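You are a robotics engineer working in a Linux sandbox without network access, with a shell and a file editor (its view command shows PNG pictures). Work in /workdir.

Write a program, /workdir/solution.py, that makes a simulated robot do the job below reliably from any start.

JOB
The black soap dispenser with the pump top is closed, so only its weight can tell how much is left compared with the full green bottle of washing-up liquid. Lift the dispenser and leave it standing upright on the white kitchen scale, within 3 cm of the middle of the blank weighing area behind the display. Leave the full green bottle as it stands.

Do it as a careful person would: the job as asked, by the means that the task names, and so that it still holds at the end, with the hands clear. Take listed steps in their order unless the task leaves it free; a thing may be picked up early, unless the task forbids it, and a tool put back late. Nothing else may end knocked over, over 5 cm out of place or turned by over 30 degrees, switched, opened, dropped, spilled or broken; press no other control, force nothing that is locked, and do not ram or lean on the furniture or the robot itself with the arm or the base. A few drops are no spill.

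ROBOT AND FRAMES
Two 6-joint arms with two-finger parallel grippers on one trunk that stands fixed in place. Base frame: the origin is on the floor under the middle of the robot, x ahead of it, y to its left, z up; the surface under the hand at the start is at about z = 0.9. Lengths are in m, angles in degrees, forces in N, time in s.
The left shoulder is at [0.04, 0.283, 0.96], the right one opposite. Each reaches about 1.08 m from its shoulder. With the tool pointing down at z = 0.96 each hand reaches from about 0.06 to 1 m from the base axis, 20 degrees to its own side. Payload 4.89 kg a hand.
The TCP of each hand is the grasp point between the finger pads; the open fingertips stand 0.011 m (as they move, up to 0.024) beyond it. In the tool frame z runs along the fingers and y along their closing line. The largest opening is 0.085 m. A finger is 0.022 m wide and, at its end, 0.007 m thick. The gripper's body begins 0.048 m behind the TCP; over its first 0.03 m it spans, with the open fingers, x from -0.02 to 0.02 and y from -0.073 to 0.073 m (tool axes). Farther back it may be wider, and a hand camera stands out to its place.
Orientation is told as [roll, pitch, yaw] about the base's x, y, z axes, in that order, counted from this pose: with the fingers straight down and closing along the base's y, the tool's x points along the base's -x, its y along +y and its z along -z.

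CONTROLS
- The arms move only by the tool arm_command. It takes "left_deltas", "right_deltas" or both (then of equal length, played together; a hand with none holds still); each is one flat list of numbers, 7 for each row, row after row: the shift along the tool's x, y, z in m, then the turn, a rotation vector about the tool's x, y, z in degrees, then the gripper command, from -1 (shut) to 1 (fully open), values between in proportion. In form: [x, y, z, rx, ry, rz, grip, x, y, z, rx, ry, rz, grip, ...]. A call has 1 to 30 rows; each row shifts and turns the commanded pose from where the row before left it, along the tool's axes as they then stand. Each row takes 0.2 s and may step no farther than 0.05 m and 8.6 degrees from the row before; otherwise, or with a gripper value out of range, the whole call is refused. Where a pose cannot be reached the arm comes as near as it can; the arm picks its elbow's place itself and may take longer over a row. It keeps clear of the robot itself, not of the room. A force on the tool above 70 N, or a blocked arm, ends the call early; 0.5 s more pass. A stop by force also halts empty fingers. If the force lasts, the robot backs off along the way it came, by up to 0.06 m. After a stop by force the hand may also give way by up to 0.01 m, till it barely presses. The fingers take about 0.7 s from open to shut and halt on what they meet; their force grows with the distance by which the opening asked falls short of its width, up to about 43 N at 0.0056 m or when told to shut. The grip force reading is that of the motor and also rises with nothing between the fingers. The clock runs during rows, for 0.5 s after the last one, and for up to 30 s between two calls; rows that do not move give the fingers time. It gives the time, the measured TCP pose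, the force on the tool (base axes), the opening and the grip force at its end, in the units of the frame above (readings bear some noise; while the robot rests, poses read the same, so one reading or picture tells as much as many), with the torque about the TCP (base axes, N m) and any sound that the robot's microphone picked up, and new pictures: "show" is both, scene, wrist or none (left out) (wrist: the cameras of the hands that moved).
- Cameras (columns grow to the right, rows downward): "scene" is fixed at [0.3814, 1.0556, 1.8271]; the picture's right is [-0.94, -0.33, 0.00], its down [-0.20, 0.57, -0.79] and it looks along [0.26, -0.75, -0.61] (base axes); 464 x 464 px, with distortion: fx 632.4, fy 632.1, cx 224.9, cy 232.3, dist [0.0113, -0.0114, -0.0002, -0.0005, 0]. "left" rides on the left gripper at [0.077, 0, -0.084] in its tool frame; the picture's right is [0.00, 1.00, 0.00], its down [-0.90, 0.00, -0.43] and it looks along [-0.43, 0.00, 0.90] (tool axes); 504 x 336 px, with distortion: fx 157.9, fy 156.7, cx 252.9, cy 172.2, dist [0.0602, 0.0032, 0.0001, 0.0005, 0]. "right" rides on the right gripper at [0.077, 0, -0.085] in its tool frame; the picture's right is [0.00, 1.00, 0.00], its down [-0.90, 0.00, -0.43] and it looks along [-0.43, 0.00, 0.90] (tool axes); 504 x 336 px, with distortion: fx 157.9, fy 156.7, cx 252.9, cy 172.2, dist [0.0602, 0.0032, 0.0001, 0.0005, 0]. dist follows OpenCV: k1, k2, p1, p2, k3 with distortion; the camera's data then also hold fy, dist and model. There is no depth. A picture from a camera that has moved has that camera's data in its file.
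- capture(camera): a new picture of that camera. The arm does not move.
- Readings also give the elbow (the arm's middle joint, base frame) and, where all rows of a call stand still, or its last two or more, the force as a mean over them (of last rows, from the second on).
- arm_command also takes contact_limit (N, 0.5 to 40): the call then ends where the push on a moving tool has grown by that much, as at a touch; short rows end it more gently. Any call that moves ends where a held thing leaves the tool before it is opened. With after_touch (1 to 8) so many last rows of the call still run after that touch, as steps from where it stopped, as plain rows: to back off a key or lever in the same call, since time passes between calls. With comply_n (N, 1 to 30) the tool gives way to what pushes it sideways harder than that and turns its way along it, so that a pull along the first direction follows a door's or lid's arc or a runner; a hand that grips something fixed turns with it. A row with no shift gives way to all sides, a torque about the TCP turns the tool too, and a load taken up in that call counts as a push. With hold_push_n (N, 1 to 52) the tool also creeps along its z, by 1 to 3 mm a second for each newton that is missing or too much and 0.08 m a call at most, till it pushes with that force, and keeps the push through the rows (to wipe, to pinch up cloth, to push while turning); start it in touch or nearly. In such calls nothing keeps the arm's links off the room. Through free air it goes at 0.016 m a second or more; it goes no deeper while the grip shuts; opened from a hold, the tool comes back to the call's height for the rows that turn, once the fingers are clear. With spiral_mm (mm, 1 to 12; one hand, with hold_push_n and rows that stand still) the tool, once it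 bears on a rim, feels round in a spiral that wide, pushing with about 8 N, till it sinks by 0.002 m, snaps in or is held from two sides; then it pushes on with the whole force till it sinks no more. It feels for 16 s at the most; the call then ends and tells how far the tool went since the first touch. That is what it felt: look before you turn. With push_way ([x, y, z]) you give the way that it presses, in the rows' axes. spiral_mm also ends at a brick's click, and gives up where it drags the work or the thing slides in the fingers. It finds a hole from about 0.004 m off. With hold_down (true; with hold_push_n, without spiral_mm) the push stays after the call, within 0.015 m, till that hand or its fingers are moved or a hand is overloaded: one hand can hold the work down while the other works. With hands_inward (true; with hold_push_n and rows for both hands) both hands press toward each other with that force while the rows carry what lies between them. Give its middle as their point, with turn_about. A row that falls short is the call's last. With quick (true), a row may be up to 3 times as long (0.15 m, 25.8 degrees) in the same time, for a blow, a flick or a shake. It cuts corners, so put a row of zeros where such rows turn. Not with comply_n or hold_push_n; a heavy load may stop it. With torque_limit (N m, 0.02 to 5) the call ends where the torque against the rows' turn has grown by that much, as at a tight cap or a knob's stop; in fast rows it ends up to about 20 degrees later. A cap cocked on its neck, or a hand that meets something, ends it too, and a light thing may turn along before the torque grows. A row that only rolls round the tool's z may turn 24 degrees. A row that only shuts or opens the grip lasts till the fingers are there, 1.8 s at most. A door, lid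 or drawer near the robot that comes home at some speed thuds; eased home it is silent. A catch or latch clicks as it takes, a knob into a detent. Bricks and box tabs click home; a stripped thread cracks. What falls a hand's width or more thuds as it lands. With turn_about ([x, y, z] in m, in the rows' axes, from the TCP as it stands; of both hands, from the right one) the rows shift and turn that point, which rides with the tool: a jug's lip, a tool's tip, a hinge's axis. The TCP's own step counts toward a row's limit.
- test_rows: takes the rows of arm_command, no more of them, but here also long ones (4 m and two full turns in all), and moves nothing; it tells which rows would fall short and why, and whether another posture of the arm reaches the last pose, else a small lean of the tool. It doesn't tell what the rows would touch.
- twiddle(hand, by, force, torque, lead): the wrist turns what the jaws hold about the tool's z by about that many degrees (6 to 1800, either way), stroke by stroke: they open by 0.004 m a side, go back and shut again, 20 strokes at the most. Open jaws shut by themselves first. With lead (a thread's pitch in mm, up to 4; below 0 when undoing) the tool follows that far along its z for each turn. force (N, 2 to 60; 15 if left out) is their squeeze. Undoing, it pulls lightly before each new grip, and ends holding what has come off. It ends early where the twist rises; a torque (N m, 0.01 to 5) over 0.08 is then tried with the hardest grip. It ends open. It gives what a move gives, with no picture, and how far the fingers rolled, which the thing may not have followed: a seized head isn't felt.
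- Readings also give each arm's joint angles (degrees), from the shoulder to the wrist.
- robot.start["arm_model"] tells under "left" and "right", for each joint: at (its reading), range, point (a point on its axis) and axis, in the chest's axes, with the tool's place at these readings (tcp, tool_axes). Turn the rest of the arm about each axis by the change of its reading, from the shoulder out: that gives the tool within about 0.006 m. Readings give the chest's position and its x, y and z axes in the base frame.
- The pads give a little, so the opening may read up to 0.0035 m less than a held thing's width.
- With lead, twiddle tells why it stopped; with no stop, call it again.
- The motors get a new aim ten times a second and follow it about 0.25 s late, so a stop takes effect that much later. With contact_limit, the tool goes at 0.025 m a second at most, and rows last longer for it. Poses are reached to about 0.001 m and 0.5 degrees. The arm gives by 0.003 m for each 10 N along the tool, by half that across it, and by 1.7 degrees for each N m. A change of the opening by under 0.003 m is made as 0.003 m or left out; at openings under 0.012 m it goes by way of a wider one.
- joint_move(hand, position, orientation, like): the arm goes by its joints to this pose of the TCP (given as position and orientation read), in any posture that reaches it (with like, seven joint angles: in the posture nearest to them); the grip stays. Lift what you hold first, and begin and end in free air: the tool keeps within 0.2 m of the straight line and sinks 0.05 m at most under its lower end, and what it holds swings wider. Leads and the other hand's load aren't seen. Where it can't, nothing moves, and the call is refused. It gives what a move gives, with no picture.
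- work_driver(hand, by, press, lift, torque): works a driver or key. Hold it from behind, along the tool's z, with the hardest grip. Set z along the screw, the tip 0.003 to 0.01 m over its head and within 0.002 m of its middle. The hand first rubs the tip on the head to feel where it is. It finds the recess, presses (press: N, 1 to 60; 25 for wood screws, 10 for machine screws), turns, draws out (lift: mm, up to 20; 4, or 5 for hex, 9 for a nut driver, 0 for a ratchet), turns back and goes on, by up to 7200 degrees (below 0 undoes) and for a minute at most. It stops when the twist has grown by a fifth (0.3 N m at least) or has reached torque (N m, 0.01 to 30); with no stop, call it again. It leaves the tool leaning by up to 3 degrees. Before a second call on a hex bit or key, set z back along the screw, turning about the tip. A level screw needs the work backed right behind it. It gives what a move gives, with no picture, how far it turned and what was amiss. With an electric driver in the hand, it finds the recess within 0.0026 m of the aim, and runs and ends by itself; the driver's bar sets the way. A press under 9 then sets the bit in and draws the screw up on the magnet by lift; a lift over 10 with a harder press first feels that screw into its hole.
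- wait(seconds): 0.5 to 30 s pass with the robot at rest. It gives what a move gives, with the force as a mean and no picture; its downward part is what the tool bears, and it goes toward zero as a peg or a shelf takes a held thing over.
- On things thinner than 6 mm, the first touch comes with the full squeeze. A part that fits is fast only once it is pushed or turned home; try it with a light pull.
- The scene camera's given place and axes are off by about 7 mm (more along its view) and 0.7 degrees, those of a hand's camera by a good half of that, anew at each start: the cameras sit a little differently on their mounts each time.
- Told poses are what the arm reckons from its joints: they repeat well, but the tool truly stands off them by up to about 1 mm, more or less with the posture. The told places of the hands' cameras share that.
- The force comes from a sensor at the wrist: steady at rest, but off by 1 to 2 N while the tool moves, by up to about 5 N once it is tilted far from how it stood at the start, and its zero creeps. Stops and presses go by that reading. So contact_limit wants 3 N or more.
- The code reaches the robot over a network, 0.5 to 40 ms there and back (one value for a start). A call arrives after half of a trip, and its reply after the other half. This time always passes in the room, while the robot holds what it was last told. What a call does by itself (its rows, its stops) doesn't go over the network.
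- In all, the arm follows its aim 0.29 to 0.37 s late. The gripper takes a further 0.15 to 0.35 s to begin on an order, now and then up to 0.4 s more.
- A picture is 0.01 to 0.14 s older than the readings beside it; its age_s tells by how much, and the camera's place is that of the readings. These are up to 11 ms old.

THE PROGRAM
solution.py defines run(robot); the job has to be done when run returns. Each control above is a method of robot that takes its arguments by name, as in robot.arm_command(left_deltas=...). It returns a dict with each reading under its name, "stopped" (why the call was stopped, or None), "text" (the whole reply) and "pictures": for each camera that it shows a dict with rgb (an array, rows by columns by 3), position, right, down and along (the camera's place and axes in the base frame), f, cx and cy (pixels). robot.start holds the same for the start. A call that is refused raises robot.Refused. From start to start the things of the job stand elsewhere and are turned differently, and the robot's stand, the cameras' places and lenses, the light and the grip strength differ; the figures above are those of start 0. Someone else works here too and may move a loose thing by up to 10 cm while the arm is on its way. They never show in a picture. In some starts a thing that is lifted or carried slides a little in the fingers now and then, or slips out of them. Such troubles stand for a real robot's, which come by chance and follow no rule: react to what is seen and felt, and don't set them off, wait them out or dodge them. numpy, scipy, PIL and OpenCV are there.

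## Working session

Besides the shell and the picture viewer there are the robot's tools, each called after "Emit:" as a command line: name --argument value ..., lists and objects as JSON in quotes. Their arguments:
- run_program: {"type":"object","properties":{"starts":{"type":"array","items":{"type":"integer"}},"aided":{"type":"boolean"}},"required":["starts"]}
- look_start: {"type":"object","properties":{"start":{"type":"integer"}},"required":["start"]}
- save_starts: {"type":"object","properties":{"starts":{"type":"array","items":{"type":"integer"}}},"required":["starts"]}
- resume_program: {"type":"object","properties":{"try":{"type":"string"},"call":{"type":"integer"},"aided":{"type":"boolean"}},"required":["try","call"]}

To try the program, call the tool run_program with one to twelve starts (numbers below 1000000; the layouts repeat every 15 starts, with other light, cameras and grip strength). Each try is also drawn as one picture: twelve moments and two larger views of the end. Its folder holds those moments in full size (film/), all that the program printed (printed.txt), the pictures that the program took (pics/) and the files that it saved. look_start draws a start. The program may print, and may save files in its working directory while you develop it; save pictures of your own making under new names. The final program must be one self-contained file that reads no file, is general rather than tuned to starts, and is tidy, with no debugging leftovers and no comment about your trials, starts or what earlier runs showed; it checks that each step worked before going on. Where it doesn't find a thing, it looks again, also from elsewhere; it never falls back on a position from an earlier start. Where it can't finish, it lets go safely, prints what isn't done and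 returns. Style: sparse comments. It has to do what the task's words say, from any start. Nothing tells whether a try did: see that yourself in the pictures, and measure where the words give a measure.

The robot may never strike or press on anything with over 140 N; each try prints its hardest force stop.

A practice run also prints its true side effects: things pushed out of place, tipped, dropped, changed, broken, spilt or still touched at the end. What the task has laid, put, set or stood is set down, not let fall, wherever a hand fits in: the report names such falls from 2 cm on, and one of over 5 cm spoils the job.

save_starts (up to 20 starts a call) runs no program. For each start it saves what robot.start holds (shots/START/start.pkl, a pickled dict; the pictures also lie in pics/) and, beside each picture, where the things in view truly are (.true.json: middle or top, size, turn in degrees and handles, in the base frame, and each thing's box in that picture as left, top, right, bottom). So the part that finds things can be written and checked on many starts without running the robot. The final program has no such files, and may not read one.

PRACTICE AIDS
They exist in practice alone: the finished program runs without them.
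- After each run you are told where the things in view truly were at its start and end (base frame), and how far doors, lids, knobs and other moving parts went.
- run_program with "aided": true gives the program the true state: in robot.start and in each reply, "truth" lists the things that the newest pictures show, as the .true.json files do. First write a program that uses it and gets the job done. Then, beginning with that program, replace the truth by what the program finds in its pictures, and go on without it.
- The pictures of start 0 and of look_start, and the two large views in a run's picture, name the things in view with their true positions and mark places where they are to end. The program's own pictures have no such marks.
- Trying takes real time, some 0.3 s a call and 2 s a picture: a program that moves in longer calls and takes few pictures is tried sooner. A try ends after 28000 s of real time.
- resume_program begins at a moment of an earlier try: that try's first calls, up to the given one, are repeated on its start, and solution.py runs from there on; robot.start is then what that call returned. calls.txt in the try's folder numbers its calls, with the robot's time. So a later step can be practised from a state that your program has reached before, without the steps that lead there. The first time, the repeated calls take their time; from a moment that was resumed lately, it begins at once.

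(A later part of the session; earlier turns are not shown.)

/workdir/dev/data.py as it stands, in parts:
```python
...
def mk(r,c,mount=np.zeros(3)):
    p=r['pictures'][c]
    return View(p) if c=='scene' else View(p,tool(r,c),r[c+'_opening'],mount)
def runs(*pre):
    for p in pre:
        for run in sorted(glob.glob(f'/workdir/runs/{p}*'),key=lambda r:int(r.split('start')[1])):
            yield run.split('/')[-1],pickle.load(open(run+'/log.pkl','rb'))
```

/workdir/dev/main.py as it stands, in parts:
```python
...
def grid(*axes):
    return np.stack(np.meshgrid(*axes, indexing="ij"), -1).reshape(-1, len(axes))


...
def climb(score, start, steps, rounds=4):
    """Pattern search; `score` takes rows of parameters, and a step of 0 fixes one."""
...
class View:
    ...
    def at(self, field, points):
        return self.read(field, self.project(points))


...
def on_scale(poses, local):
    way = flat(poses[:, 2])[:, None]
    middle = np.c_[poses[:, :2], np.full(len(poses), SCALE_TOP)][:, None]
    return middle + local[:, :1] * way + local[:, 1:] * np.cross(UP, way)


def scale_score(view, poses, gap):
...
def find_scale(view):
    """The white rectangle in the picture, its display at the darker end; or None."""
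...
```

```bash
cd /workdir; ls; ls dev; cat dev/main.py
```

```text
dev
pics
runs
shots
solution.py
start0
aided1.py
aided2.py
base.py
data.py
kin.py
main.py
mounts.pkl
ov0.png
ov1.png
overview.py
pads.py
rect.py
rows.pkl
sheet.py
summ.py
t1.py
t2.py
t3.py
t4.py
t5.py
v.png
v1.png
vis.py
zoom.png
zoom.py
"""Stands the black soap dispenser on the weighing area of the kitchen scale.

The right hand takes the dispenser from the side, below its shoulder, with its camera on top.
The left hand only holds its camera over the scale. Angles are in degrees.
"""
import itertools
import time

import cv2
import numpy as np
from scipy.spatial.transform import Rotation

UP = np.array([0.0, 0.0, 1.0])
FINGERS_DOWN = np.diag([-1.0, 1.0, -1.0])
COUNTER = 0.9
SCALE_TOP = COUNTER + 0.018
SCALE_HALF = np.array([0.11, 0.085])
PAN_OFFSET = 0.018
SPLASHBACK_TOP = COUNTER + 0.05
SPLASHBACK_DEPTH = 0.018

GRIP_HEIGHT = 0.068
SPOUT_HEIGHT = 0.157
LYING_HEIGHT = 0.037
LYING_TILT = 83.0
CARRY_HEIGHT = COUNTER + 0.045
TOLERANCE = 0.018
SURE = 0.56

LEVEL_POSTURE = [25, 10, 0, 100, 10, -110, 0]
STEEP_POSTURE = [20, 30, 0, 70, 100, 90, 0]
STATION = np.array([0.48, -0.12, 1.12])
LEFT_POSTS = [([0.45, 0.32, 1.28], -25), ([0.42, 0.22, 1.32], -40), ([0.45, 0.42, 1.32], 0)]
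SEARCH_POSTS = [(0.85, -0.1), (0.95, -0.18), (0.92, 0.05), (0.7, -0.15), (0.75, 0.08)]

# Balls that cover the open hand: x, y, z in the tool frame, radius.
HAND = np.array([(0, side * y, z, r) for side in (-1, 1)
                 for y, z, r in ((0.046, 0.005, 0.007), (0.05, -0.02, 0.012), (0.052, -0.05, 0.02))]
                + [(0, 0, z, 0.04) for z in (-0.1, -0.15, -0.2, -0.25)]
                + [(-0.04, 0, -0.1, 0.022), (0.08, 0, -0.095, 0.018)])


class Trouble(Exception):
    """A step did not work; the job may be taken up again from a new look."""


def unit(v):
    return v / np.maximum(np.linalg.norm(v, axis=-1, keepdims=True), 1e-9)


def grid(*axes):
    return np.stack(np.meshgrid(*axes, indexing="ij"), -1).reshape(-1, len(axes))


def span(half, step):
    return np.arange(-round(half / step), round(half / step) + 1) * step


def flat(heading):
    angle = np.radians(heading)
    return np.stack([np.cos(angle), np.sin(angle), np.zeros_like(angle)], -1)


def bearing(v):
    return np.degrees(np.arctan2(v[1], v[0]))


def apart(a, b):
    return np.linalg.norm(np.asarray(a)[..., :2] - np.asarray(b)[..., :2], axis=-1)


def turned(axis, angle):
    return cv2.Rodrigues(np.radians(angle) * np.asarray(axis, float))[0]


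def side_grip(way, pitch, axis=UP):
    """Tool axes for coming along `way` at a thing's `axis`, pitched toward its foot."""
    across = np.cross(way, axis)
    return turned(-across, pitch) @ np.c_[axis, across, way]


def in_batches(score, rows):
    return np.concatenate([score(rows[i:i + 3000]) for i in range(0, len(rows), 3000)])


def best_of(score, rows):
    values = in_batches(score, rows)
    return rows[np.argmax(values)], float(values.max())


def climb(score, start, steps, rounds=4):
    """Pattern search; `score` takes rows of parameters, and a step of 0 fixes one."""
    pattern = grid(*[(0, -step, step) if step else (0,) for step in steps])
    best = np.array(start, float)
    for level in range(rounds):
        for _ in range(5):
            last = best
            best, value = best_of(score, last + pattern / 2 ** level)
            if np.array_equal(best, last):
                break
    return best, value


class View:
    """A picture with its camera, its edge fields and the part that the own hand leaves free."""

    def __init__(self, picture, tool=None, opening=None, mount=np.zeros(3)):
        self.eye = np.array(picture["position"], float)
        self.axes = np.array([picture[key] for key in ("right", "down", "along")], float)
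        self.focal = np.array([picture["f"], picture.get("fy", picture["f"])])
        self.centre = np.array([picture["cx"], picture["cy"]])
        self.dist = np.array(picture.get("dist", np.zeros(5)), float)
        self.free = np.ones(picture["rgb"].shape[:2], np.float32)
        self.tool = tool
        if tool is not None:
            self.eye = self.eye + tool[1] @ mount
            self._mask_hand(opening)

        log = cv2.GaussianBlur(np.log(picture["rgb"].astype(np.float32) + 12), (0, 0), 0.8)
        self.grey = log.mean(2) - np.percentile(log.mean(2), 97)
        self.green = (log[..., 1] - log[..., ::2].max(2) > 0.2).astype(np.float32)
        gx, gy = (cv2.Sobel(log, -1, *order, scale=1 / 8) for order in ((1, 0), (0, 1)))
        power = (gx * gx + gy * gy).mean(2)
        tensor = np.dstack([(gx * gx - gy * gy).mean(2), (2 * gx * gy).mean(2)])
        dark = (self.grey < -0.7) & (self.free > 0)
        grain = float(np.median(power[dark] if dark.any() else power)) + 1e-7
        level = power + 2 * grain
        self.rough = power / level
        self.edges = tensor / level[..., None]
        self.crests = self.edges * (level[..., None] / (30 * grain)) ** 0.25

    def _mask_hand(self, opening):
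        half, tip = opening / 2, 0.011 + 0.013 * np.sqrt(max(0, 1 - opening / 0.085))
        pad = grid((-0.011, 0.011), (half, half + 0.012), (tip - 0.04, tip))
        link = np.r_[grid((-0.014, 0.014), (half + 0.002, half + 0.026), (tip - 0.036,)),
                     grid((-0.02, 0.02), (0.012, 0.073), (-0.065,))]
        palm = np.r_[grid((-0.02, 0.02), (0, 0.073), (-0.075,)),
                     grid((-0.015, 0.015), (0, 0.02), (-0.05,))]
        for part, side in itertools.product((pad, link, palm), (-1, 1)):
            pixels = self.project(self.tool[0] + (part * [1, side, 1]) @ self.tool[1].T)
            cv2.fillConvexPoly(self.free, cv2.convexHull(pixels.round().astype(np.int32)), 0)
        self.free = cv2.erode(self.free, np.ones((5, 5)))

    def _bend(self, xy):
        r2 = np.minimum((xy * xy).sum(-1, keepdims=True), 5)
        return 1 + r2 * (self.dist[0] + r2 * self.dist[1])

    def project(self, points):
        local = (points - self.eye) @ self.axes.T
        xy = local[..., :2] / np.maximum(local[..., 2:], 1e-3)
        return xy * self._bend(xy) * self.focal + self.centre

    def places(self, z, stride):
        """Points at height z within reach, evenly spread over the picture."""
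        rows, columns = self.free.shape
        pixels = grid(np.arange(0, columns, stride), np.arange(0, rows, stride))
        xy = bent = (pixels - self.centre) / self.focal
        for _ in range(8):
            xy = bent / self._bend(xy)
        rays = xy @ self.axes[:2] + self.axes[2]
        points = self.eye + rays * (z - self.eye[2]) / np.minimum(rays[:, 2:], -1e-3)
        return points[(points[:, 0] > 0.4) & (points[:, 0] < 1.15) & (np.abs(points[:, 1]) < 0.65)]

    @staticmethod
    def read(field, pixels):
        return cv2.remap(field, pixels.astype(np.float32), None, cv2.INTER_LINEAR)

    def at(self, field, points):
        return self.read(field, self.project(points))


class Shape:
    """A turned thing, given as convex stacks of (radius, height) rings."""

    def __init__(self, *stacks, spacing=0.009):
        sides, rims = [], []
        for stack in stacks:
            rings = np.array([(0, stack[0][1]), *stack, (0, stack[-1][1])], float)
            normals = unit(np.diff(rings, axis=0)[:, ::-1] * [1, -1])
            for low, high, normal in zip(rings[1:-2], rings[2:-1], normals[1:]):
                length = np.linalg.norm(high - low)
                count = max(1, round(length / spacing))
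                sides += [[*(low + (i + 0.5) / count * (high - low)), *normal, side, length / count]
                          for i in range(count) for side in (-1, 1)]
            for ring, below, above in zip(rings[1:-1], normals, normals[1:]):
                arc = np.pi / (6 if ring[0] > 0.02 else 3)
                rims += [[*ring, *below, *above, angle, 0.6 * arc * ring[0]]
                         for angle in np.arange(0, 2 * np.pi - arc / 2, arc)]
        self.sides, self.rims = np.array(sides).T, np.array(rims).T

    def outline(self, eye, foot, axis):
        """Points, directions and weights of the outline as seen from `eye`."""
        height = ((eye - foot) * axis).sum(-1, keepdims=True)
        toward = eye - foot - height * axis
        reach = np.linalg.norm(toward, axis=-1, keepdims=True) + 1e-9
        frame = np.stack(np.broadcast_arrays(toward / reach, np.cross(axis, toward / reach), axis), 1)

        r, h, normal_r, normal_h, side, length = self.sides
        cos = np.clip((r - normal_h / normal_r * (height - h)) / reach, -1, 1)
        sin = side * np.sqrt(1 - cos * cos)
        lines = np.stack(np.broadcast_arrays(r * cos, r * sin, h, -normal_h * cos, -normal_h * sin,
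                                             normal_r, length * (sin != 0)), -1)

        r, h, below_r, below_h, above_r, above_h, angle, length = self.rims
        cos, sin = np.cos(angle), np.sin(angle)
        out, up = reach * cos - r, height - h
        shows = (below_r * out + below_h * up) * (above_r * out + above_h * up) < 0
        arcs = np.stack(np.broadcast_arrays(r * cos, r * sin, h, -sin, cos, 0, length * shows), -1)

        both = np.concatenate([lines, arcs[:, shows.any(0)]], 1)
        return foot[:, None] + both[..., :3] @ frame, both[..., 3:6] @ frame, both[..., 6]

    def match(self, view, foot, axis=UP, sharp=False):
        """How well the picture's edges run along the outline, from about 0 to 1."""
        points, ways, weights = self.outline(view.eye, foot, axis)
        pixels = view.project(points)
        u, v = np.moveaxis(unit(view.project(points + 1e-4 * ways) - pixels), -1, 0)
        field = view.read(view.crests if sharp else view.edges, pixels)
        along = field[..., 0] * (v * v - u * u) - field[..., 1] * 2 * u * v
        seen = weights * view.read(view.free, pixels)
        return (along * seen).sum(1) / np.maximum(seen.sum(1), 0.8 * weights.sum(1))


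DISPENSER = Shape([(0.0265, 0), (0.035, 0.061), (0.037, 0.086), (0.035, 0.096), (0.014, 0.109)],
                  [(0.0132, 0.106), (0.0132, 0.121)],
                  [(0.0032, 0.121), (0.0032, 0.15)],
                  [(0.0087, 0.15), (0.0087, 0.1645)])
SPOUT = Shape([(0.003, 0.012), (0.003, 0.056)], spacing=0.004)
CRUET = Shape([(0.034, 0), (0.046, 0.035), (0.044, 0.055), (0.04, 0.075), (0.0145, 0.102)],
              [(0.014, 0.102), (0.0105, 0.156)], spacing=0.012)
BODY_MARKS = grid((-0.018, 0, 0.018), (0.01, 0.026, 0.042, 0.058))
PUMP_MARKS = np.r_[grid((-0.008, 0, 0.008), (0.116, 0.122)), [(0, 0.135)],
                   grid((-0.005, 0.005), (0.155, 0.162))]


def marks_on(view, foot, axis, marks):
    """Pixels of (across, along) marks on the plane through a thing's axis that faces the camera."""
    across = unit(np.cross(axis, view.eye - foot))[:, None]
    axis = np.broadcast_to(axis, foot.shape)[:, None]
    return view.project(foot[:, None] + marks[:, :1] * across + marks[:, 1:] * axis)


# A spot tells where the dispenser is: x, y, z of its grip point, heading and tilt of its axis.
def foot_and_axis(spots):
    tilt = np.radians(spots[..., 4:])
    axis = flat(spots[..., 3]) * np.sin(tilt) + UP * np.cos(tilt)
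    return spots[..., :3] - GRIP_HEIGHT * axis, axis


def is_lying(spot):
    return spot[4] > 45


def shade_score(view, spots):
    """Credit for a dark, smooth body under a bright, glittering pump."""
    foot, axis = foot_and_axis(spots)
    body, pump = (marks_on(view, foot, axis, marks) for marks in (BODY_MARKS, PUMP_MARKS))
    dark, bright = (view.read(view.grey, part).mean(1) for part in (body, pump))
    smooth, rough = (view.read(view.rough, part).mean(1) for part in (body, pump))
    shown = view.read(view.free, pump).mean(1)
    return (shown * (0.2 * np.clip(bright - dark, -0.5, 0.7) + 0.22 * (rough - smooth))
            - 0.4 * np.maximum(0, dark + 1.25))


def dispenser_score(view, spots):
    return DISPENSER.match(view, *foot_and_axis(spots)) + shade_score(view, spots)


def sharpen(view, spot):
    """The exact spot near a rough one, and its score."""
    steps = (0.003, 0.003, 0, 4 if is_lying(spot) else 0, 0)
    spot, _ = climb(lambda rows: dispenser_score(view, rows), spot, steps, 2)
    spot, _ = climb(lambda rows: DISPENSER.match(view, *foot_and_axis(rows), sharp=True),
                    spot, np.array(steps) / 3, 3)
    return spot, float(dispenser_score(view, spot[None])[0])


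def peaks(rows, values, count, gap=0.03):
    found, values = [], values.copy()
    while len(found) < count and values.max() > -np.inf:
        found.append(rows[np.argmax(values)])
        values[apart(rows, found[-1]) < gap] = -np.inf
    return found


def spout_tip(view, spot):
    head = spot[:3] + (SPOUT_HEIGHT - GRIP_HEIGHT) * UP
    way, _ = best_of(lambda ways: SPOUT.match(view, np.tile(head, (len(ways), 1)), ways, sharp=True),
                     flat(np.arange(0.0, 360, 3)))
    return head + 0.062 * way


def mount_error(view):
    """The camera's shift on its mount, from the light top faces of the open finger pads."""
    corners = np.array([[0.0438, -0.0265], [0.0438, 0.011], [0.0495, 0.011], [0.0495, -0.0265]])
    points, inward = [], []
    for start, end in zip(corners, np.roll(corners, -1, 0)):
        way = unit(end - start)
        for share in np.linspace(0.2, 0.8, 8 if way[1] else 4):
            points.append([0.011, *(start + share * (end - start))])
            inward.append([0, way[1], -way[0]])
    points, inward = (np.r_[part, np.multiply(part, [1, -1, 1])] for part in (points, inward))

    def contrast(shifts, gap):
        inner, outer = (view.at(view.grey, view.tool[0] + (points + side * gap * inward - shifts[:, None])
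                                @ view.tool[1].T) for side in (1, -1))
        return np.tanh((inner - outer) / 0.5).mean(1)

    shifts = grid(span(0.012, 0.001), span(0.012, 0.001), span(0.021, 0.0015))
    rough, _ = best_of(lambda rows: contrast(rows, 0.0015), shifts)
    return climb(lambda rows: contrast(rows, 0.001), rough, [0.0005] * 3, 3)


# A scale pose is x, y of its middle and the heading from its display to its back.
def on_scale(poses, local):
    way = flat(poses[:, 2])[:, None]
    middle = np.c_[poses[:, :2], np.full(len(poses), SCALE_TOP)][:, None]
    return middle + local[:, :1] * way + local[:, 1:] * np.cross(UP, way)


def scale_score(view, poses, gap):
    shares = np.linspace(-0.8, 0.8, 7)
    rim = np.r_[grid((-1, 1), shares), grid(shares, (-1, 1))]
    inner, outer = (view.project(on_scale(poses, rim * SCALE_HALF + side * gap * np.trunc(rim)))
                    for side in (-1, 1))
    inside = view.read(view.grey, inner)
    step = np.tanh(np.maximum(0, inside - view.read(view.grey, outer)) / 0.7)
    return (step * np.clip(2 + 2 * inside, 0, 1) * view.read(view.free, outer)).mean(1)


def find_scale(view):
    """The white rectangle in the picture, its display at the darker end; or None."""
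    middles = grid(np.arange(0.4, 1.05, 0.012), span(0.6, 0.012), (SCALE_TOP,))
    middles = middles[view.at(view.grey * view.free + view.free, middles[:, None])[:, 0] > 0.2]
    if not len(middles):
        return None
    poses = np.vstack([np.c_[middles[:, :2], np.full(len(middles), heading)]
                       for heading in range(0, 180, 10)])
    pose, _ = best_of(lambda rows: scale_score(view, rows, 0.014), poses)
    pose, value = climb(lambda rows: scale_score(view, rows, 0.006), pose, (0.004, 0.004, 3))
    display = grid(np.linspace(-0.098, -0.07, 8), np.linspace(-0.062, 0.04, 26))
    front, back = (view.at(view.grey, on_scale(pose[None], end * display)).mean() for end in (1, -1))
    if value < 0.75 or abs(front - back) < 0.06:
        return None
    return pose + [0, 0, 180 * (front > back)]


def find_wall(view):
    """The splashback's face as (distance, heading), from where the light tiles begin; or None."""
    def score(lines):
        way = flat(lines[:, 1])[:, None]
        edge = (way * (lines[:, :1, None] + SPLASHBACK_DEPTH) + UP * SPLASHBACK_TOP
                + np.cross(UP, way) * span(0.35, 0.01)[:, None])
        above, below = (view.at(view.grey, edge + side * 0.008 * UP) for side in (1, -1))
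        return (np.tanh(above - below) * view.at(view.free, edge)).mean(1)

    line, value = best_of(score, grid(np.arange(0.7, 1.3, 0.003), span(20, 1.0)))
    return line if value > 0.3 else None


def find_bottle(views):
    marks = grid((-0.012, 0.012), np.linspace(0.01, 0.18, 10))
    feet = grid(np.arange(0.4, 1.1, 0.008), span(0.7, 0.008), (COUNTER,))
    foot, value = best_of(lambda rows: sum(view.read(view.green, marks_on(view, rows, UP, marks)).mean(1)
                                           for view in views), feet)
    return foot if value > 0.5 else None


def find_cruet(view, spot):
    """The steel cruet, if it stands near the dispenser."""
    marks = grid((-0.015, 0, 0.015), (0.07, 0.085))

    def score(feet):
        shine = view.read(view.grey, marks_on(view, feet, UP, marks)).mean(1)
        return CRUET.match(view, feet) + 0.4 * np.minimum(0, shine + 0.6)

    feet = view.places(COUNTER + 0.07, 2) - 0.07 * UP
    feet = feet[(apart(feet, spot) > 0.06) & (apart(feet, spot) < 0.3)]
    if not len(feet):
        return None
    foot, value = climb(score, best_of(score, feet)[0], (0.003, 0.003, 0), 2)
    return foot if value > 0.3 else None


class Counter:
    """What is known of the things on the worktop."""

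    def __init__(self):
        self.scale = self.wall = self.bottle = self.cruet = None

    def pan(self):
        return on_scale(self.scale[None], np.array([[PAN_OFFSET, 0]]))[0, 0]

    def off_scale(self, points):
        """Distance from the scale's rim as seen from above, below 0 inside it."""
        way = flat(self.scale[2])
        local = (points[..., :2] - self.scale[:2]) @ np.c_[way, np.cross(UP, way)][:2]
        return (np.abs(local) - SCALE_HALF).max(-1)

    def off_wall(self, points):
        if self.wall is None:
            return np.ones(points.shape[:-1])
        return self.wall[0] - points[..., :3] @ flat(self.wall[1])

    def ground(self, points):
        return np.where(self.off_scale(points) < 0, SCALE_TOP, COUNTER)

    def gaps(self, balls, spout=None):
        """Each ball's distance to the nearest thing other than the worktop and the dispenser's body."""
        centres, z = balls[:, :3], balls[:, 2]
        sides = [(self.off_scale(centres), z - SCALE_TOP),
                 (self.off_wall(centres), z - SPLASHBACK_TOP),
                 (self.off_wall(centres) + SPLASHBACK_DEPTH, -np.ones_like(z))]
        for foot, radius, height in ((self.bottle, 0.05, 0.225), (self.cruet, 0.046, 0.09),
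                                     (self.cruet, 0.016, 0.156)):
            if foot is not None:
                sides.append((apart(centres, foot) - radius, z - COUNTER - height))
        if spout is not None:
            sides.append((apart(centres, spout) - 0.006, np.abs(z - spout[2] + 0.005) - 0.01))
        sides = np.array(sides)
        gaps = np.linalg.norm(np.maximum(sides, 0), axis=1) + np.minimum(sides.max(1), 0)
        return gaps.min(0) - balls[:, 3]

    def crowding(self, poses, balls, spout=None):
        """How much the balls, moved to these tool poses, crowd other things; and the least gap."""
        gaps = np.array([self.gaps(np.c_[position + balls[:, :3] @ axes.T, balls[:, 3]], spout)
                         for position, axes in poses])
        return (np.maximum(0, 1 - gaps.min(1) / 0.025) ** 2).mean(), gaps.min()

    def spots(self, view, lying, near=None, within=0.2):
        """The spots in this view that look most like the dispenser."""
        height = LYING_HEIGHT if lying else GRIP_HEIGHT
        rows = []
        for ground in (COUNTER, SCALE_TOP):
            points = view.places(ground + height, 3 if lying else 2)
            keep = (self.ground(points) == ground) & (self.off_wall(points) > 0.01)
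            points = points[keep if near is None else keep & (apart(points, near) < within)]
            rows += [np.c_[points, np.tile([heading, lying * LYING_TILT], (len(points), 1))]
                     for heading in (range(0, 360, 10) if lying else [0])]
        rows = np.vstack(rows)
        if not len(rows):
            return []
        likely = np.argsort(-in_batches(lambda part: shade_score(view, part), rows))
        rows = rows[likely[:30000 if lying else 8000]]
        return peaks(rows, in_batches(lambda part: dispenser_score(view, part), rows), 4)
```

```bash
cd /workdir/dev; cat t5.py; echo ------; cat data.py; echo ------; cat base.py; echo ------; cat aided2.py; echo -----; cat kin.py; echo ----; cat sheet.py; echo ----; cat summ.py
```

```text
from data import *
M=pickle.load(open('mounts.pkl','rb'))
E={}
for name,log in runs('003','005'):
    L={}
    for t,r,T in log: L.setdefault(t,(r,T))
    ALL=log[-1][2]
    r,T=L['survey']; V={c:mk(r,c,M[name] if c=='right' else np.zeros(3)) for c in r['pictures']}
    t0=time.time(); C=Counter(); o=[]
    for c in('left','scene'):
        s=find_scale(V[c]); o.append(None if s is None else np.r_[(s[:2]-T['kitchen scale']['centre'][:2])*1e3,s[2]].round(0))
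    C.scale=find_scale(V['left']); t1=time.time()
    wx=ALL['water filter lever']['centre'][0] if 'water filter lever' in ALL else np.nan
    w=find_wall(V['right']); w2=find_wall(mk(L['far'][0],'right',M[name])); C.wall=w
    b=find_bottle(V.values()); t2=time.time()
    d=np.array(T['soap dispenser']['centre'])
    cr=find_cruet(mk(L['far'][0],'right',M[name]),d); t3=time.time()
    print(name[4:],'scale',*o,'wall',round(w[0]-wx,3),w[1],round(w2[0]-wx,3),'bottle',((b-T['washing-up liquid']['centre'])[:2]*1e3).round(),'cruet',None if cr is None else ((cr-ALL['oil cruet']['centre'])[:2]*1e3).round(),np.round([t1-t0,t2-t1,t3-t2],1))
    for tag,r,T in log:
        if tag in('far','mid','near','at','end') and T['soap dispenser']['tilt']==0:
            v=mk(r,'right',M[name]); d=np.array(T['soap dispenser']['centre'])
            if tag=='end' and name=='005_start18': continue
            s,val=max((sharpen(v,s) for s in C.spots(v,False,d,0.15)),key=lambda x:x[1])
            e=(s[:2]-d[:2])*1e3
            sp=(bearing(spout_tip(v,s)-s[:3])-T['soap dispenser']['yaw']+90+180)%360-180
            E.setdefault(tag,[]).append([*e,val,sp])
for k,v in E.items():
    v=np.array(v); print(k,len(v),'med',np.median(v,0).round(2),'worst',np.sort(np.hypot(*v[:,:2].T))[-4:].round(1),'score',np.sort(v[:,2])[:3].round(2),'spout',np.sort(abs(v[:,3]))[-5:].round())
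------
import pickle,glob,sys,numpy as np
from main import *
np.set_printoptions(precision=4,suppress=True,linewidth=200)
def tool(r,h):
    return np.array(r[h+'_position']),Rotation.from_euler('xyz',r[h+'_orientation'],degrees=True).as_matrix()@FINGERS_DOWN
def mk(r,c,mount=np.zeros(3)):
    p=r['pictures'][c]
    return View(p) if c=='scene' else View(p,tool(r,c),r[c+'_opening'],mount)
def runs(*pre):
    for p in pre:
        for run in sorted(glob.glob(f'/workdir/runs/{p}*'),key=lambda r:int(r.split('start')[1])):
            yield run.split('/')[-1],pickle.load(open(run+'/log.pkl','rb'))
------
import pickle
import numpy as np
from scipy.spatial.transform import Rotation as Rot
from scipy.optimize import least_squares
np.set_printoptions(precision=4,suppress=True,linewidth=200)
DOWN=np.diag([-1.,1,-1])
def side(az,th):
    az,th=np.radians([az,th]); z=np.array([np.cos(az)*np.cos(th),np.sin(az)*np.cos(th),-np.sin(th)])
    y=-np.array([-np.sin(az),np.cos(az),0])
    return np.c_[np.cross(y,z),y,z]
class Bot:
    def __init__(s,robot):
        s.out=open('say.txt','w'); s.r=robot; s.last=robot.start; s.grip={'left':1.,'right':1.}; s.truth={}; s.log=[]; s.note(robot.start,'start')
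    def note(s,r,tag=''):
        if 'left_position' in r: s.last=r
        for t in (r.get('truth') or []):
            s.truth[t['name']]=t
        s.log.append((tag,{k:v for k,v in r.items()},dict(s.truth)))
        return r
    def save(s): pickle.dump(s.log,open('log.pkl','wb'))
    def pose(s,h):
        return np.array(s.last[h+'_position']),Rot.from_euler('xyz',s.last[h+'_orientation'],degrees=True).as_matrix()@DOWN
    def move(s,h,p=None,R=None,step=0.04,turn=7,tag='',**kw):
        p0,R0=s.pose(h); p=p0 if p is None else np.array(p,float); R=R0 if R is None else R
        w=Rot.from_matrix(R0.T@R).as_rotvec()
        n=max(1,int(np.ceil(max(np.linalg.norm(p-p0)/step,np.degrees(np.linalg.norm(w))/turn))))
        rows=[]
        for i in range(n):
            Ri=R0@Rot.from_rotvec(w*i/n).as_matrix()
            rows.append([*(Ri.T@(p-p0)/n),*np.degrees(w/n),s.grip[h]])
        for i in range(0,n,30):
            k=dict(kw)
            if i+30<n: k.pop('show',None)
            r=s.note(s.r.arm_command(**{h+'_deltas':[float(x) for row in rows[i:i+30] for x in row]},**k),tag)
            if r['stopped']: break
        s.say(tag,h,r)
        return r
    def say(s,tag,h,r):
        print(tag,h,r["time_s"],r[h+'_position'],r[h+'_orientation'],'F',r[h+'_wrist_force'],'T',r[h+'_ft_torque'],'op',r[h+'_opening'],r[h+'_gripper_force'],r[h+'_joint angles'],r['stopped'],[l for l in r['text'].split('\n') if 'sound' in l or 'heard' in l],[(k[:9],v.get('centre'),v.get('tilt')) for k,v in s.truth.items() if k in('soap dispenser','kitchen scale')],file=s.out,flush=True)
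    def jmove(s,h,p,R,like,tag=''):
        o=Rot.from_matrix(R@DOWN).as_euler('xyz',degrees=True)
        r=s.note(s.r.joint_move(hand=h,position=[float(x) for x in p],orientation=[float(x) for x in o],like=[float(x) for x in like]),tag)
        s.say(tag,h,r); return r
------
import pickle
import numpy as np
from scipy.spatial.transform import Rotation as Rot
from scipy.optimize import least_squares
np.set_printoptions(precision=4,suppress=True,linewidth=200)
DOWN=np.diag([-1.,1,-1])
def side(az,th):
    az,th=np.radians([az,th]); z=np.array([np.cos(az)*np.cos(th),np.sin(az)*np.cos(th),-np.sin(th)])
    y=-np.array([-np.sin(az),np.cos(az),0])
    return np.c_[np.cross(y,z),y,z]
class Bot:
    def __init__(s,robot):
        s.out=open('say.txt','w'); s.r=robot; s.last=robot.start; s.grip={'left':1.,'right':1.}; s.truth={}; s.log=[]; s.note(robot.start,'start')
    def note(s,r,tag=''):
        if 'left_position' in r: s.last=r
        for t in (r.get('truth') or []):
            s.truth[t['name']]=t
        s.log.append((tag,{k:v for k,v in r.items()},dict(s.truth)))
        return r
    def save(s): pickle.dump(s.log,open('log.pkl','wb'))
    def pose(s,h):
        return np.array(s.last[h+'_position']),Rot.from_euler('xyz',s.last[h+'_orientation'],degrees=True).as_matrix()@DOWN
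    def move(s,h,p=None,R=None,step=0.04,turn=7,tag='',**kw):
        p0,R0=s.pose(h); p=p0 if p is None else np.array(p,float); R=R0 if R is None else R
        w=Rot.from_matrix(R0.T@R).as_rotvec()
        n=max(1,int(np.ceil(max(np.linalg.norm(p-p0)/step,np.degrees(np.linalg.norm(w))/turn))))
        rows=[]
        for i in range(n):
            Ri=R0@Rot.from_rotvec(w*i/n).as_matrix()
            rows.append([*(Ri.T@(p-p0)/n),*np.degrees(w/n),s.grip[h]])
        for i in range(0,n,30):
            k=dict(kw)
            if i+30<n: k.pop('show',None)
            r=s.note(s.r.arm_command(**{h+'_deltas':[float(x) for row in rows[i:i+30] for x in row]},**k),tag)
            if r['stopped']: break
        s.say(tag,h,r)
        return r
    def say(s,tag,h,r):
        print(tag,h,r["time_s"],r[h+'_position'],r[h+'_orientation'],'F',r[h+'_wrist_force'],'T',r[h+'_ft_torque'],'op',r[h+'_opening'],r[h+'_gripper_force'],r[h+'_joint angles'],r['stopped'],[l for l in r['text'].split('\n') if 'sound' in l or 'heard' in l],[(k[:9],v.get('centre'),v.get('tilt')) for k,v in s.truth.items() if k in('soap dispenser','kitchen scale')],file=s.out,flush=True)
    def jmove(s,h,p,R,like,tag=''):
        o=Rot.from_matrix(R@DOWN).as_euler('xyz',degrees=True)
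        r=s.note(s.r.joint_move(hand=h,position=[float(x) for x in p],orientation=[float(x) for x in o],like=[float(x) for x in like]),tag)
        s.say(tag,h,r); return r
def run(robot):
    b=Bot(robot)
    def look(tag):
        pics={}
        for c in ['scene','left','right']:
            pics.update(b.note(robot.capture(camera=c),'x')['pictures'])
            b.log.pop()
        b.log.append((tag,dict(b.last,pictures=pics),dict(b.truth)))
    D=lambda: np.array(b.truth['soap dispenser']['centre'])
    try:
        RL=Rot.from_euler('xyz',[0,-25,-25],degrees=True).as_matrix()@DOWN
        b.move('left',[0.45,0.32,1.28],RL,tag='left')
        r=b.jmove('right',[0.48,-0.12,1.12],side(0,20),[25,0,0,100,0,-115,5],'flip')
        look('survey')
        az=-8
        u=np.array([np.cos(np.radians(az)),np.sin(np.radians(az)),0])
        for back,up,th,tag in [(0.2,0.06,10,'far'),(0.11,0.02,4,'mid'),(0.05,0.,4,'near')]:
            for k in range(3):
                d=D(); G=np.array([d[0],d[1],0.968])
                b.move('right',G-back*u+[0,0,up],side(az,th),tag=tag,show='both')
                if np.linalg.norm(D()-d)<0.003: break
                b.note(robot.wait(seconds=3)); look('moved')
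                if b.truth['soap dispenser']['tilt']>30: return
        b.move('right',G-0.002*u,side(az,4),tag='at',show='wrist',step=0.01)
        b.grip['right']=-1
        r=b.move('right',tag='shut')
        r=b.move('right',G+[0,0,0.04],tag='lift',step=0.01)
        look('lifted')
        g=np.array(b.truth['kitchen scale pan']['top'])
        P=np.array([g[0],g[1],0.968+0.04])
        for k in range(1,5):
            r=b.move('right',G+[0,0,.04]+(P-G-[0,0,.04])*k/4,side(az+30*k/4,4),tag='carry',step=0.015,show='wrist')
            if r['stopped']: print(r['text'])
        look('over')
        r=b.move('right',P-[0,0,0.03],tag='down',step=0.004,contact_limit=4)
        b.grip['right']=1
        r=b.move('right',tag='open')
        p,R=b.pose('right')
        b.move('right',p-0.12*R[:,2],tag='back')
        look('end')
    finally: b.save()
-----
import pickle,numpy as np
from scipy.spatial.transform import Rotation as Rot
from scipy.optimize import least_squares
S=pickle.load(open('/workdir/shots/0/start.pkl','rb'))
DOWN=np.diag([-1.,1,-1])
def fk(hand,q,S=S):
    m=S['arm_model'][hand]; R=np.eye(3); t=np.zeros(3); pts=[]
    for a,p,ax,qq in zip(m['at'],m['point'],m['axis'],q):
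        p=np.array(p); pts.append(R@p+t)
        r=Rot.from_rotvec(np.array(ax)*np.radians(qq-a)).as_matrix()
        t=R@(p-r@p)+t; R=R@r
    c=np.array(S['chest position'])
    return R@np.array(m['tcp'])+t+c, R@np.array(m['tool_axes']).T, np.array(pts)+c
def ik(hand,p,R,q0):
    def f(q):
        P,RR,_=fk(hand,q); return np.r_[P-p,0.3*Rot.from_matrix(RR@R.T).as_rotvec(),q[2]]
    r=least_squares(f,np.array(q0,float)); return r.x,np.abs(r.fun).max()
def side(az,th,top):
    az,th=np.radians([az,th]); z=np.array([np.cos(az)*np.cos(th),np.sin(az)*np.cos(th),-np.sin(th)])
    y=np.array([-np.sin(az),np.cos(az),0])*(-1 if top else 1)
    return np.c_[np.cross(y,z),y,z]
if __name__=='__main__':
    np.set_printoptions(precision=3,suppress=True,linewidth=200)
    for p in [(0.98,-0.2,0.965),(0.68,-0.04,0.965),(0.55,-0.04,0.965),(0.59,0.24,0.985),(0.64,0.04,0.985)]:
      for az in [-30,0,30]:
        for th,top,q0 in [(30,False,[8,7,0,79,146,90,8]),(10,True,[8,30,0,90,20,-90,0])]:
            q,e=ik('right',np.array(p),side(az,th,top),q0)
            pts=fk('right',q)[2]
            print(p,az,th,q.round(0),round(e,3),'elbow',pts[3],'w1',pts[4],'w2',pts[5])
----
import pickle,sys,cv2,numpy as np
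run,cam=sys.argv[1],sys.argv[2]
tags=sys.argv[3].split(',') if len(sys.argv)>3 and sys.argv[3] else None
cols=int(sys.argv[4]) if len(sys.argv)>4 else 3
log=pickle.load(open(run+'/log.pkl','rb')); ims=[]
for tag,r,T in log:
    if cam in (r.get('pictures') or {}) and (tags is None or tag in tags):
        im=(255*(r['pictures'][cam]['rgb']/255.)**0.8).astype(np.uint8).copy(); cv2.putText(im,tag,(5,15),0,0.5,(255,255,0),1); ims.append(im)
while len(ims)%cols: ims.append(ims[0]*0)
cv2.imwrite('/workdir/dev/v.png',np.vstack([np.hstack(ims[i:i+cols]) for i in range(0,len(ims),cols)])[:,:,::-1])
----
import pickle,sys,glob,numpy as np,re
for run in sorted(glob.glob(f'/workdir/runs/{sys.argv[1]}*'),key=lambda r:int(r.split('start')[1])):
    log=pickle.load(open(run+'/log.pkl','rb')); out=[]; prev={}; rel0=None
    for tag,r,T in log:
        for n in ['soap dispenser','kitchen scale','oil cruet','washing-up liquid']:
            if n in T:
                c=np.array(T[n]['centre'])
                if n in prev and np.linalg.norm(c-prev[n])>0.003 and (n!='soap dispenser' or tag in('left','flip','survey','far','mid','near','moved','at')): out.append(f"{n[:4]}@{tag}:{(c-prev[n]).round(3)} tilt {T[n]['tilt']}")
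                prev[n]=c
        if tag in('lifted','carry','over'): out.append(f"[{(prev['soap dispenser'][2]-r['right_position'][2])*1e3:.0f},{T['soap dispenser']['tilt']},{r['right_opening']*1e3:.1f}]")
        if r.get('stopped') and tag!='down': out.append(tag+':'+r['stopped'][:120])
    print(run.split('/')[-1],' '.join(out))
```

```bash
cd /workdir/dev; cat > t6.py <<'E'
from data import *
import main
for name,log in runs('003','005'):
    L={}
    for t,r,T in log: L.setdefault(t,(r,T))
    r,T=L['survey']; o=[]
    for c in('left','scene'):
        view=mk(r,c)
        tr=np.r_[T['kitchen scale']['centre'][:2],0]
        pose, value = climb(lambda rows: scale_score(view, rows, 0.006), tr, (0.004, 0.004, 3))
        display = grid(np.linspace(-0.098, -0.07, 8), np.linspace(-0.062, 0.04, 26))
        front, back = (view.at(view.grey, on_scale(pose[None], end * display)).mean() for end in (1, -1))
        s=find_scale(view)
        o.append((c,((pose-tr)*[1e3,1e3,1]).round(),round(value,2),round(float(front),2),round(float(back),2),None if s is None else ((s-tr)*[1e3,1e3,1]).round()))
    print(name,*o)
E
python t6.py; cd /workdir; python dev/sheet.py runs/003_start4 left survey 1
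```

```text
003_start1 ('left', array([-4.,  5.,  0.]), 0.83, -0.11, -0.0, array([-4.,  5.,  0.])) ('scene', array([ 3.,  2., -2.]), 0.53, 0.0, -0.89, array([-31.,   2.,   0.]))
003_start2 ('left', array([0., 2., 0.]), 0.95, -0.17, 0.01, array([0., 2., 0.])) ('scene', array([2., 5., 0.]), 0.97, -0.25, -0.01, array([2., 5., 0.]))
003_start3 ('left', array([-1.,  4.,  1.]), 0.93, -0.11, 0.05, array([-1.,  4.,  1.])) ('scene', array([-4., 12.,  0.]), 0.97, -0.19, -0.02, array([-4., 12.,  0.]))
003_start4 ('left', array([-3.,  4.,  0.]), 0.87, -0.06, -0.07, None) ('scene', array([-7.,  0.,  2.]), 0.94, -0.24, 0.01, array([-6.,  0.,  2.]))
003_start5 ('left', array([-3., -3.,  0.]), 0.94, -0.11, 0.02, array([-3., -3.,  0.])) ('scene', array([-11., -12.,   0.]), 0.97, -0.17, -0.02, array([-11., -12.,   0.]))
003_start6 ('left', array([-1., -1.,  0.]), 0.84, -0.09, 0.05, array([-0., -1.,  0.])) ('scene', array([-9., -7., -1.]), 0.97, -0.21, -0.02, array([-9., -7., -1.]))
003_start7 ('left', array([-9., -5., -0.]), 0.91, -0.1, -0.05, None) ('scene', array([16., -8., -0.]), 0.94, -0.17, 0.02, array([16., -8., -0.]))
003_start8 ('left', array([ 7., -3., -0.]), 0.94, -0.21, -0.02, array([ 8., -3., -0.])) ('scene', array([ 9., -8., -1.]), 0.88, -0.23, -0.03, array([ 9., -8., -1.]))
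005_start9 ('left', array([-3., -3., -0.]), 0.87, -0.17, -0.03, array([-3., -3., -0.])) ('scene', array([ 2., -4., -0.]), 0.89, -0.1, -0.02, array([ 3., -4., -0.]))
005_start10 ('left', array([-1., -1., -0.]), 0.93, -0.11, 0.02, array([-1., -1., -0.])) ('scene', array([-18.,   4.,  -1.]), 0.95, -0.17, -0.02, array([-18.,   4.,  -1.]))
005_start11 ('left', array([-10.,   1.,   0.]), 0.95, -0.18, 0.01, array([-10.,   1.,   0.])) ('scene', array([ 1., -2., -1.]), 0.93, -0.22, -0.02, array([ 1., -2., -1.]))
005_start12 ('left', array([-9., -6.,  0.]), 0.87, -0.14, 0.03, array([-9., -6.,  0.])) ('scene', array([-7., -8.,  2.]), 0.74, -0.93, 0.05, None)
005_start13 ('left', array([-10.,  11.,   0.]), 0.91, -0.08, 0.06, array([-10.,  11.,   0.])) ('scene', array([  0., -14.,  -1.]), 0.95, -0.21, -0.02, array([  0., -13.,  -1.]))
005_start14 ('left', array([-2.,  6., -0.]), 0.88, -0.09, 0.04, array([-2.,  6., -0.])) ('scene', array([-6., 23.,  0.]), 0.94, -0.22, 0.03, array([-6., 23.,  0.]))
005_start15 ('left', array([ 5., -2.,  0.]), 0.87, -0.08, -0.0, array([ 5., -2.,  0.])) ('scene', array([ 8., 10.,  2.]), 0.95, -0.18, 0.03, array([8., 9., 2.]))
005_start17 ('left', array([-6.,  2.,  0.]), 0.93, -0.19, -0.02, array([-5.,  2.,  0.])) ('scene', array([ 6.,  3., -2.]), 0.72, -0.21, 0.0, None)
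005_start18 ('left', array([-4.,  2., -0.]), 0.9, -0.1, 0.02, array([-4.,  2., -0.])) ('scene', array([-9.,  5.,  0.]), 0.91, -0.08, -0.0, array([-9.,  5.,  0.]))
005_start23 ('left', array([-1.,  1.,  0.]), 0.92, -0.2, -0.02, array([-0.,  1.,  0.])) ('scene', array([ 3., -9.,  2.]), 0.87, -0.26, 0.01, array([ 3., -9.,  2.]))
005_start27 ('left', array([-14.,  -1.,  -0.]), 0.83, -0.12, 0.01, array([-13.,  -0.,  -0.])) ('scene', array([ 15., -10.,   0.]), 0.87, -0.17, -0.01, array([ 15., -10.,   0.]))
005_start33 ('left', array([-4., -1.,  0.]), 0.92, -0.11, 0.05, array([-3., -1.,  0.])) ('scene', array([-3., -4.,  0.]), 0.97, -0.18, -0.01, array([-2., -4.,  0.]))
```

View /workdir/dev/v.png

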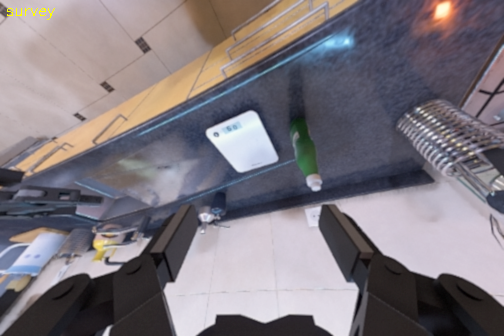

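```bash
cd /workdir; python dev/sheet.py runs/003_start4 right survey,far,near,at,lifted,carry,over,end 3
```

```text
(no output)
```

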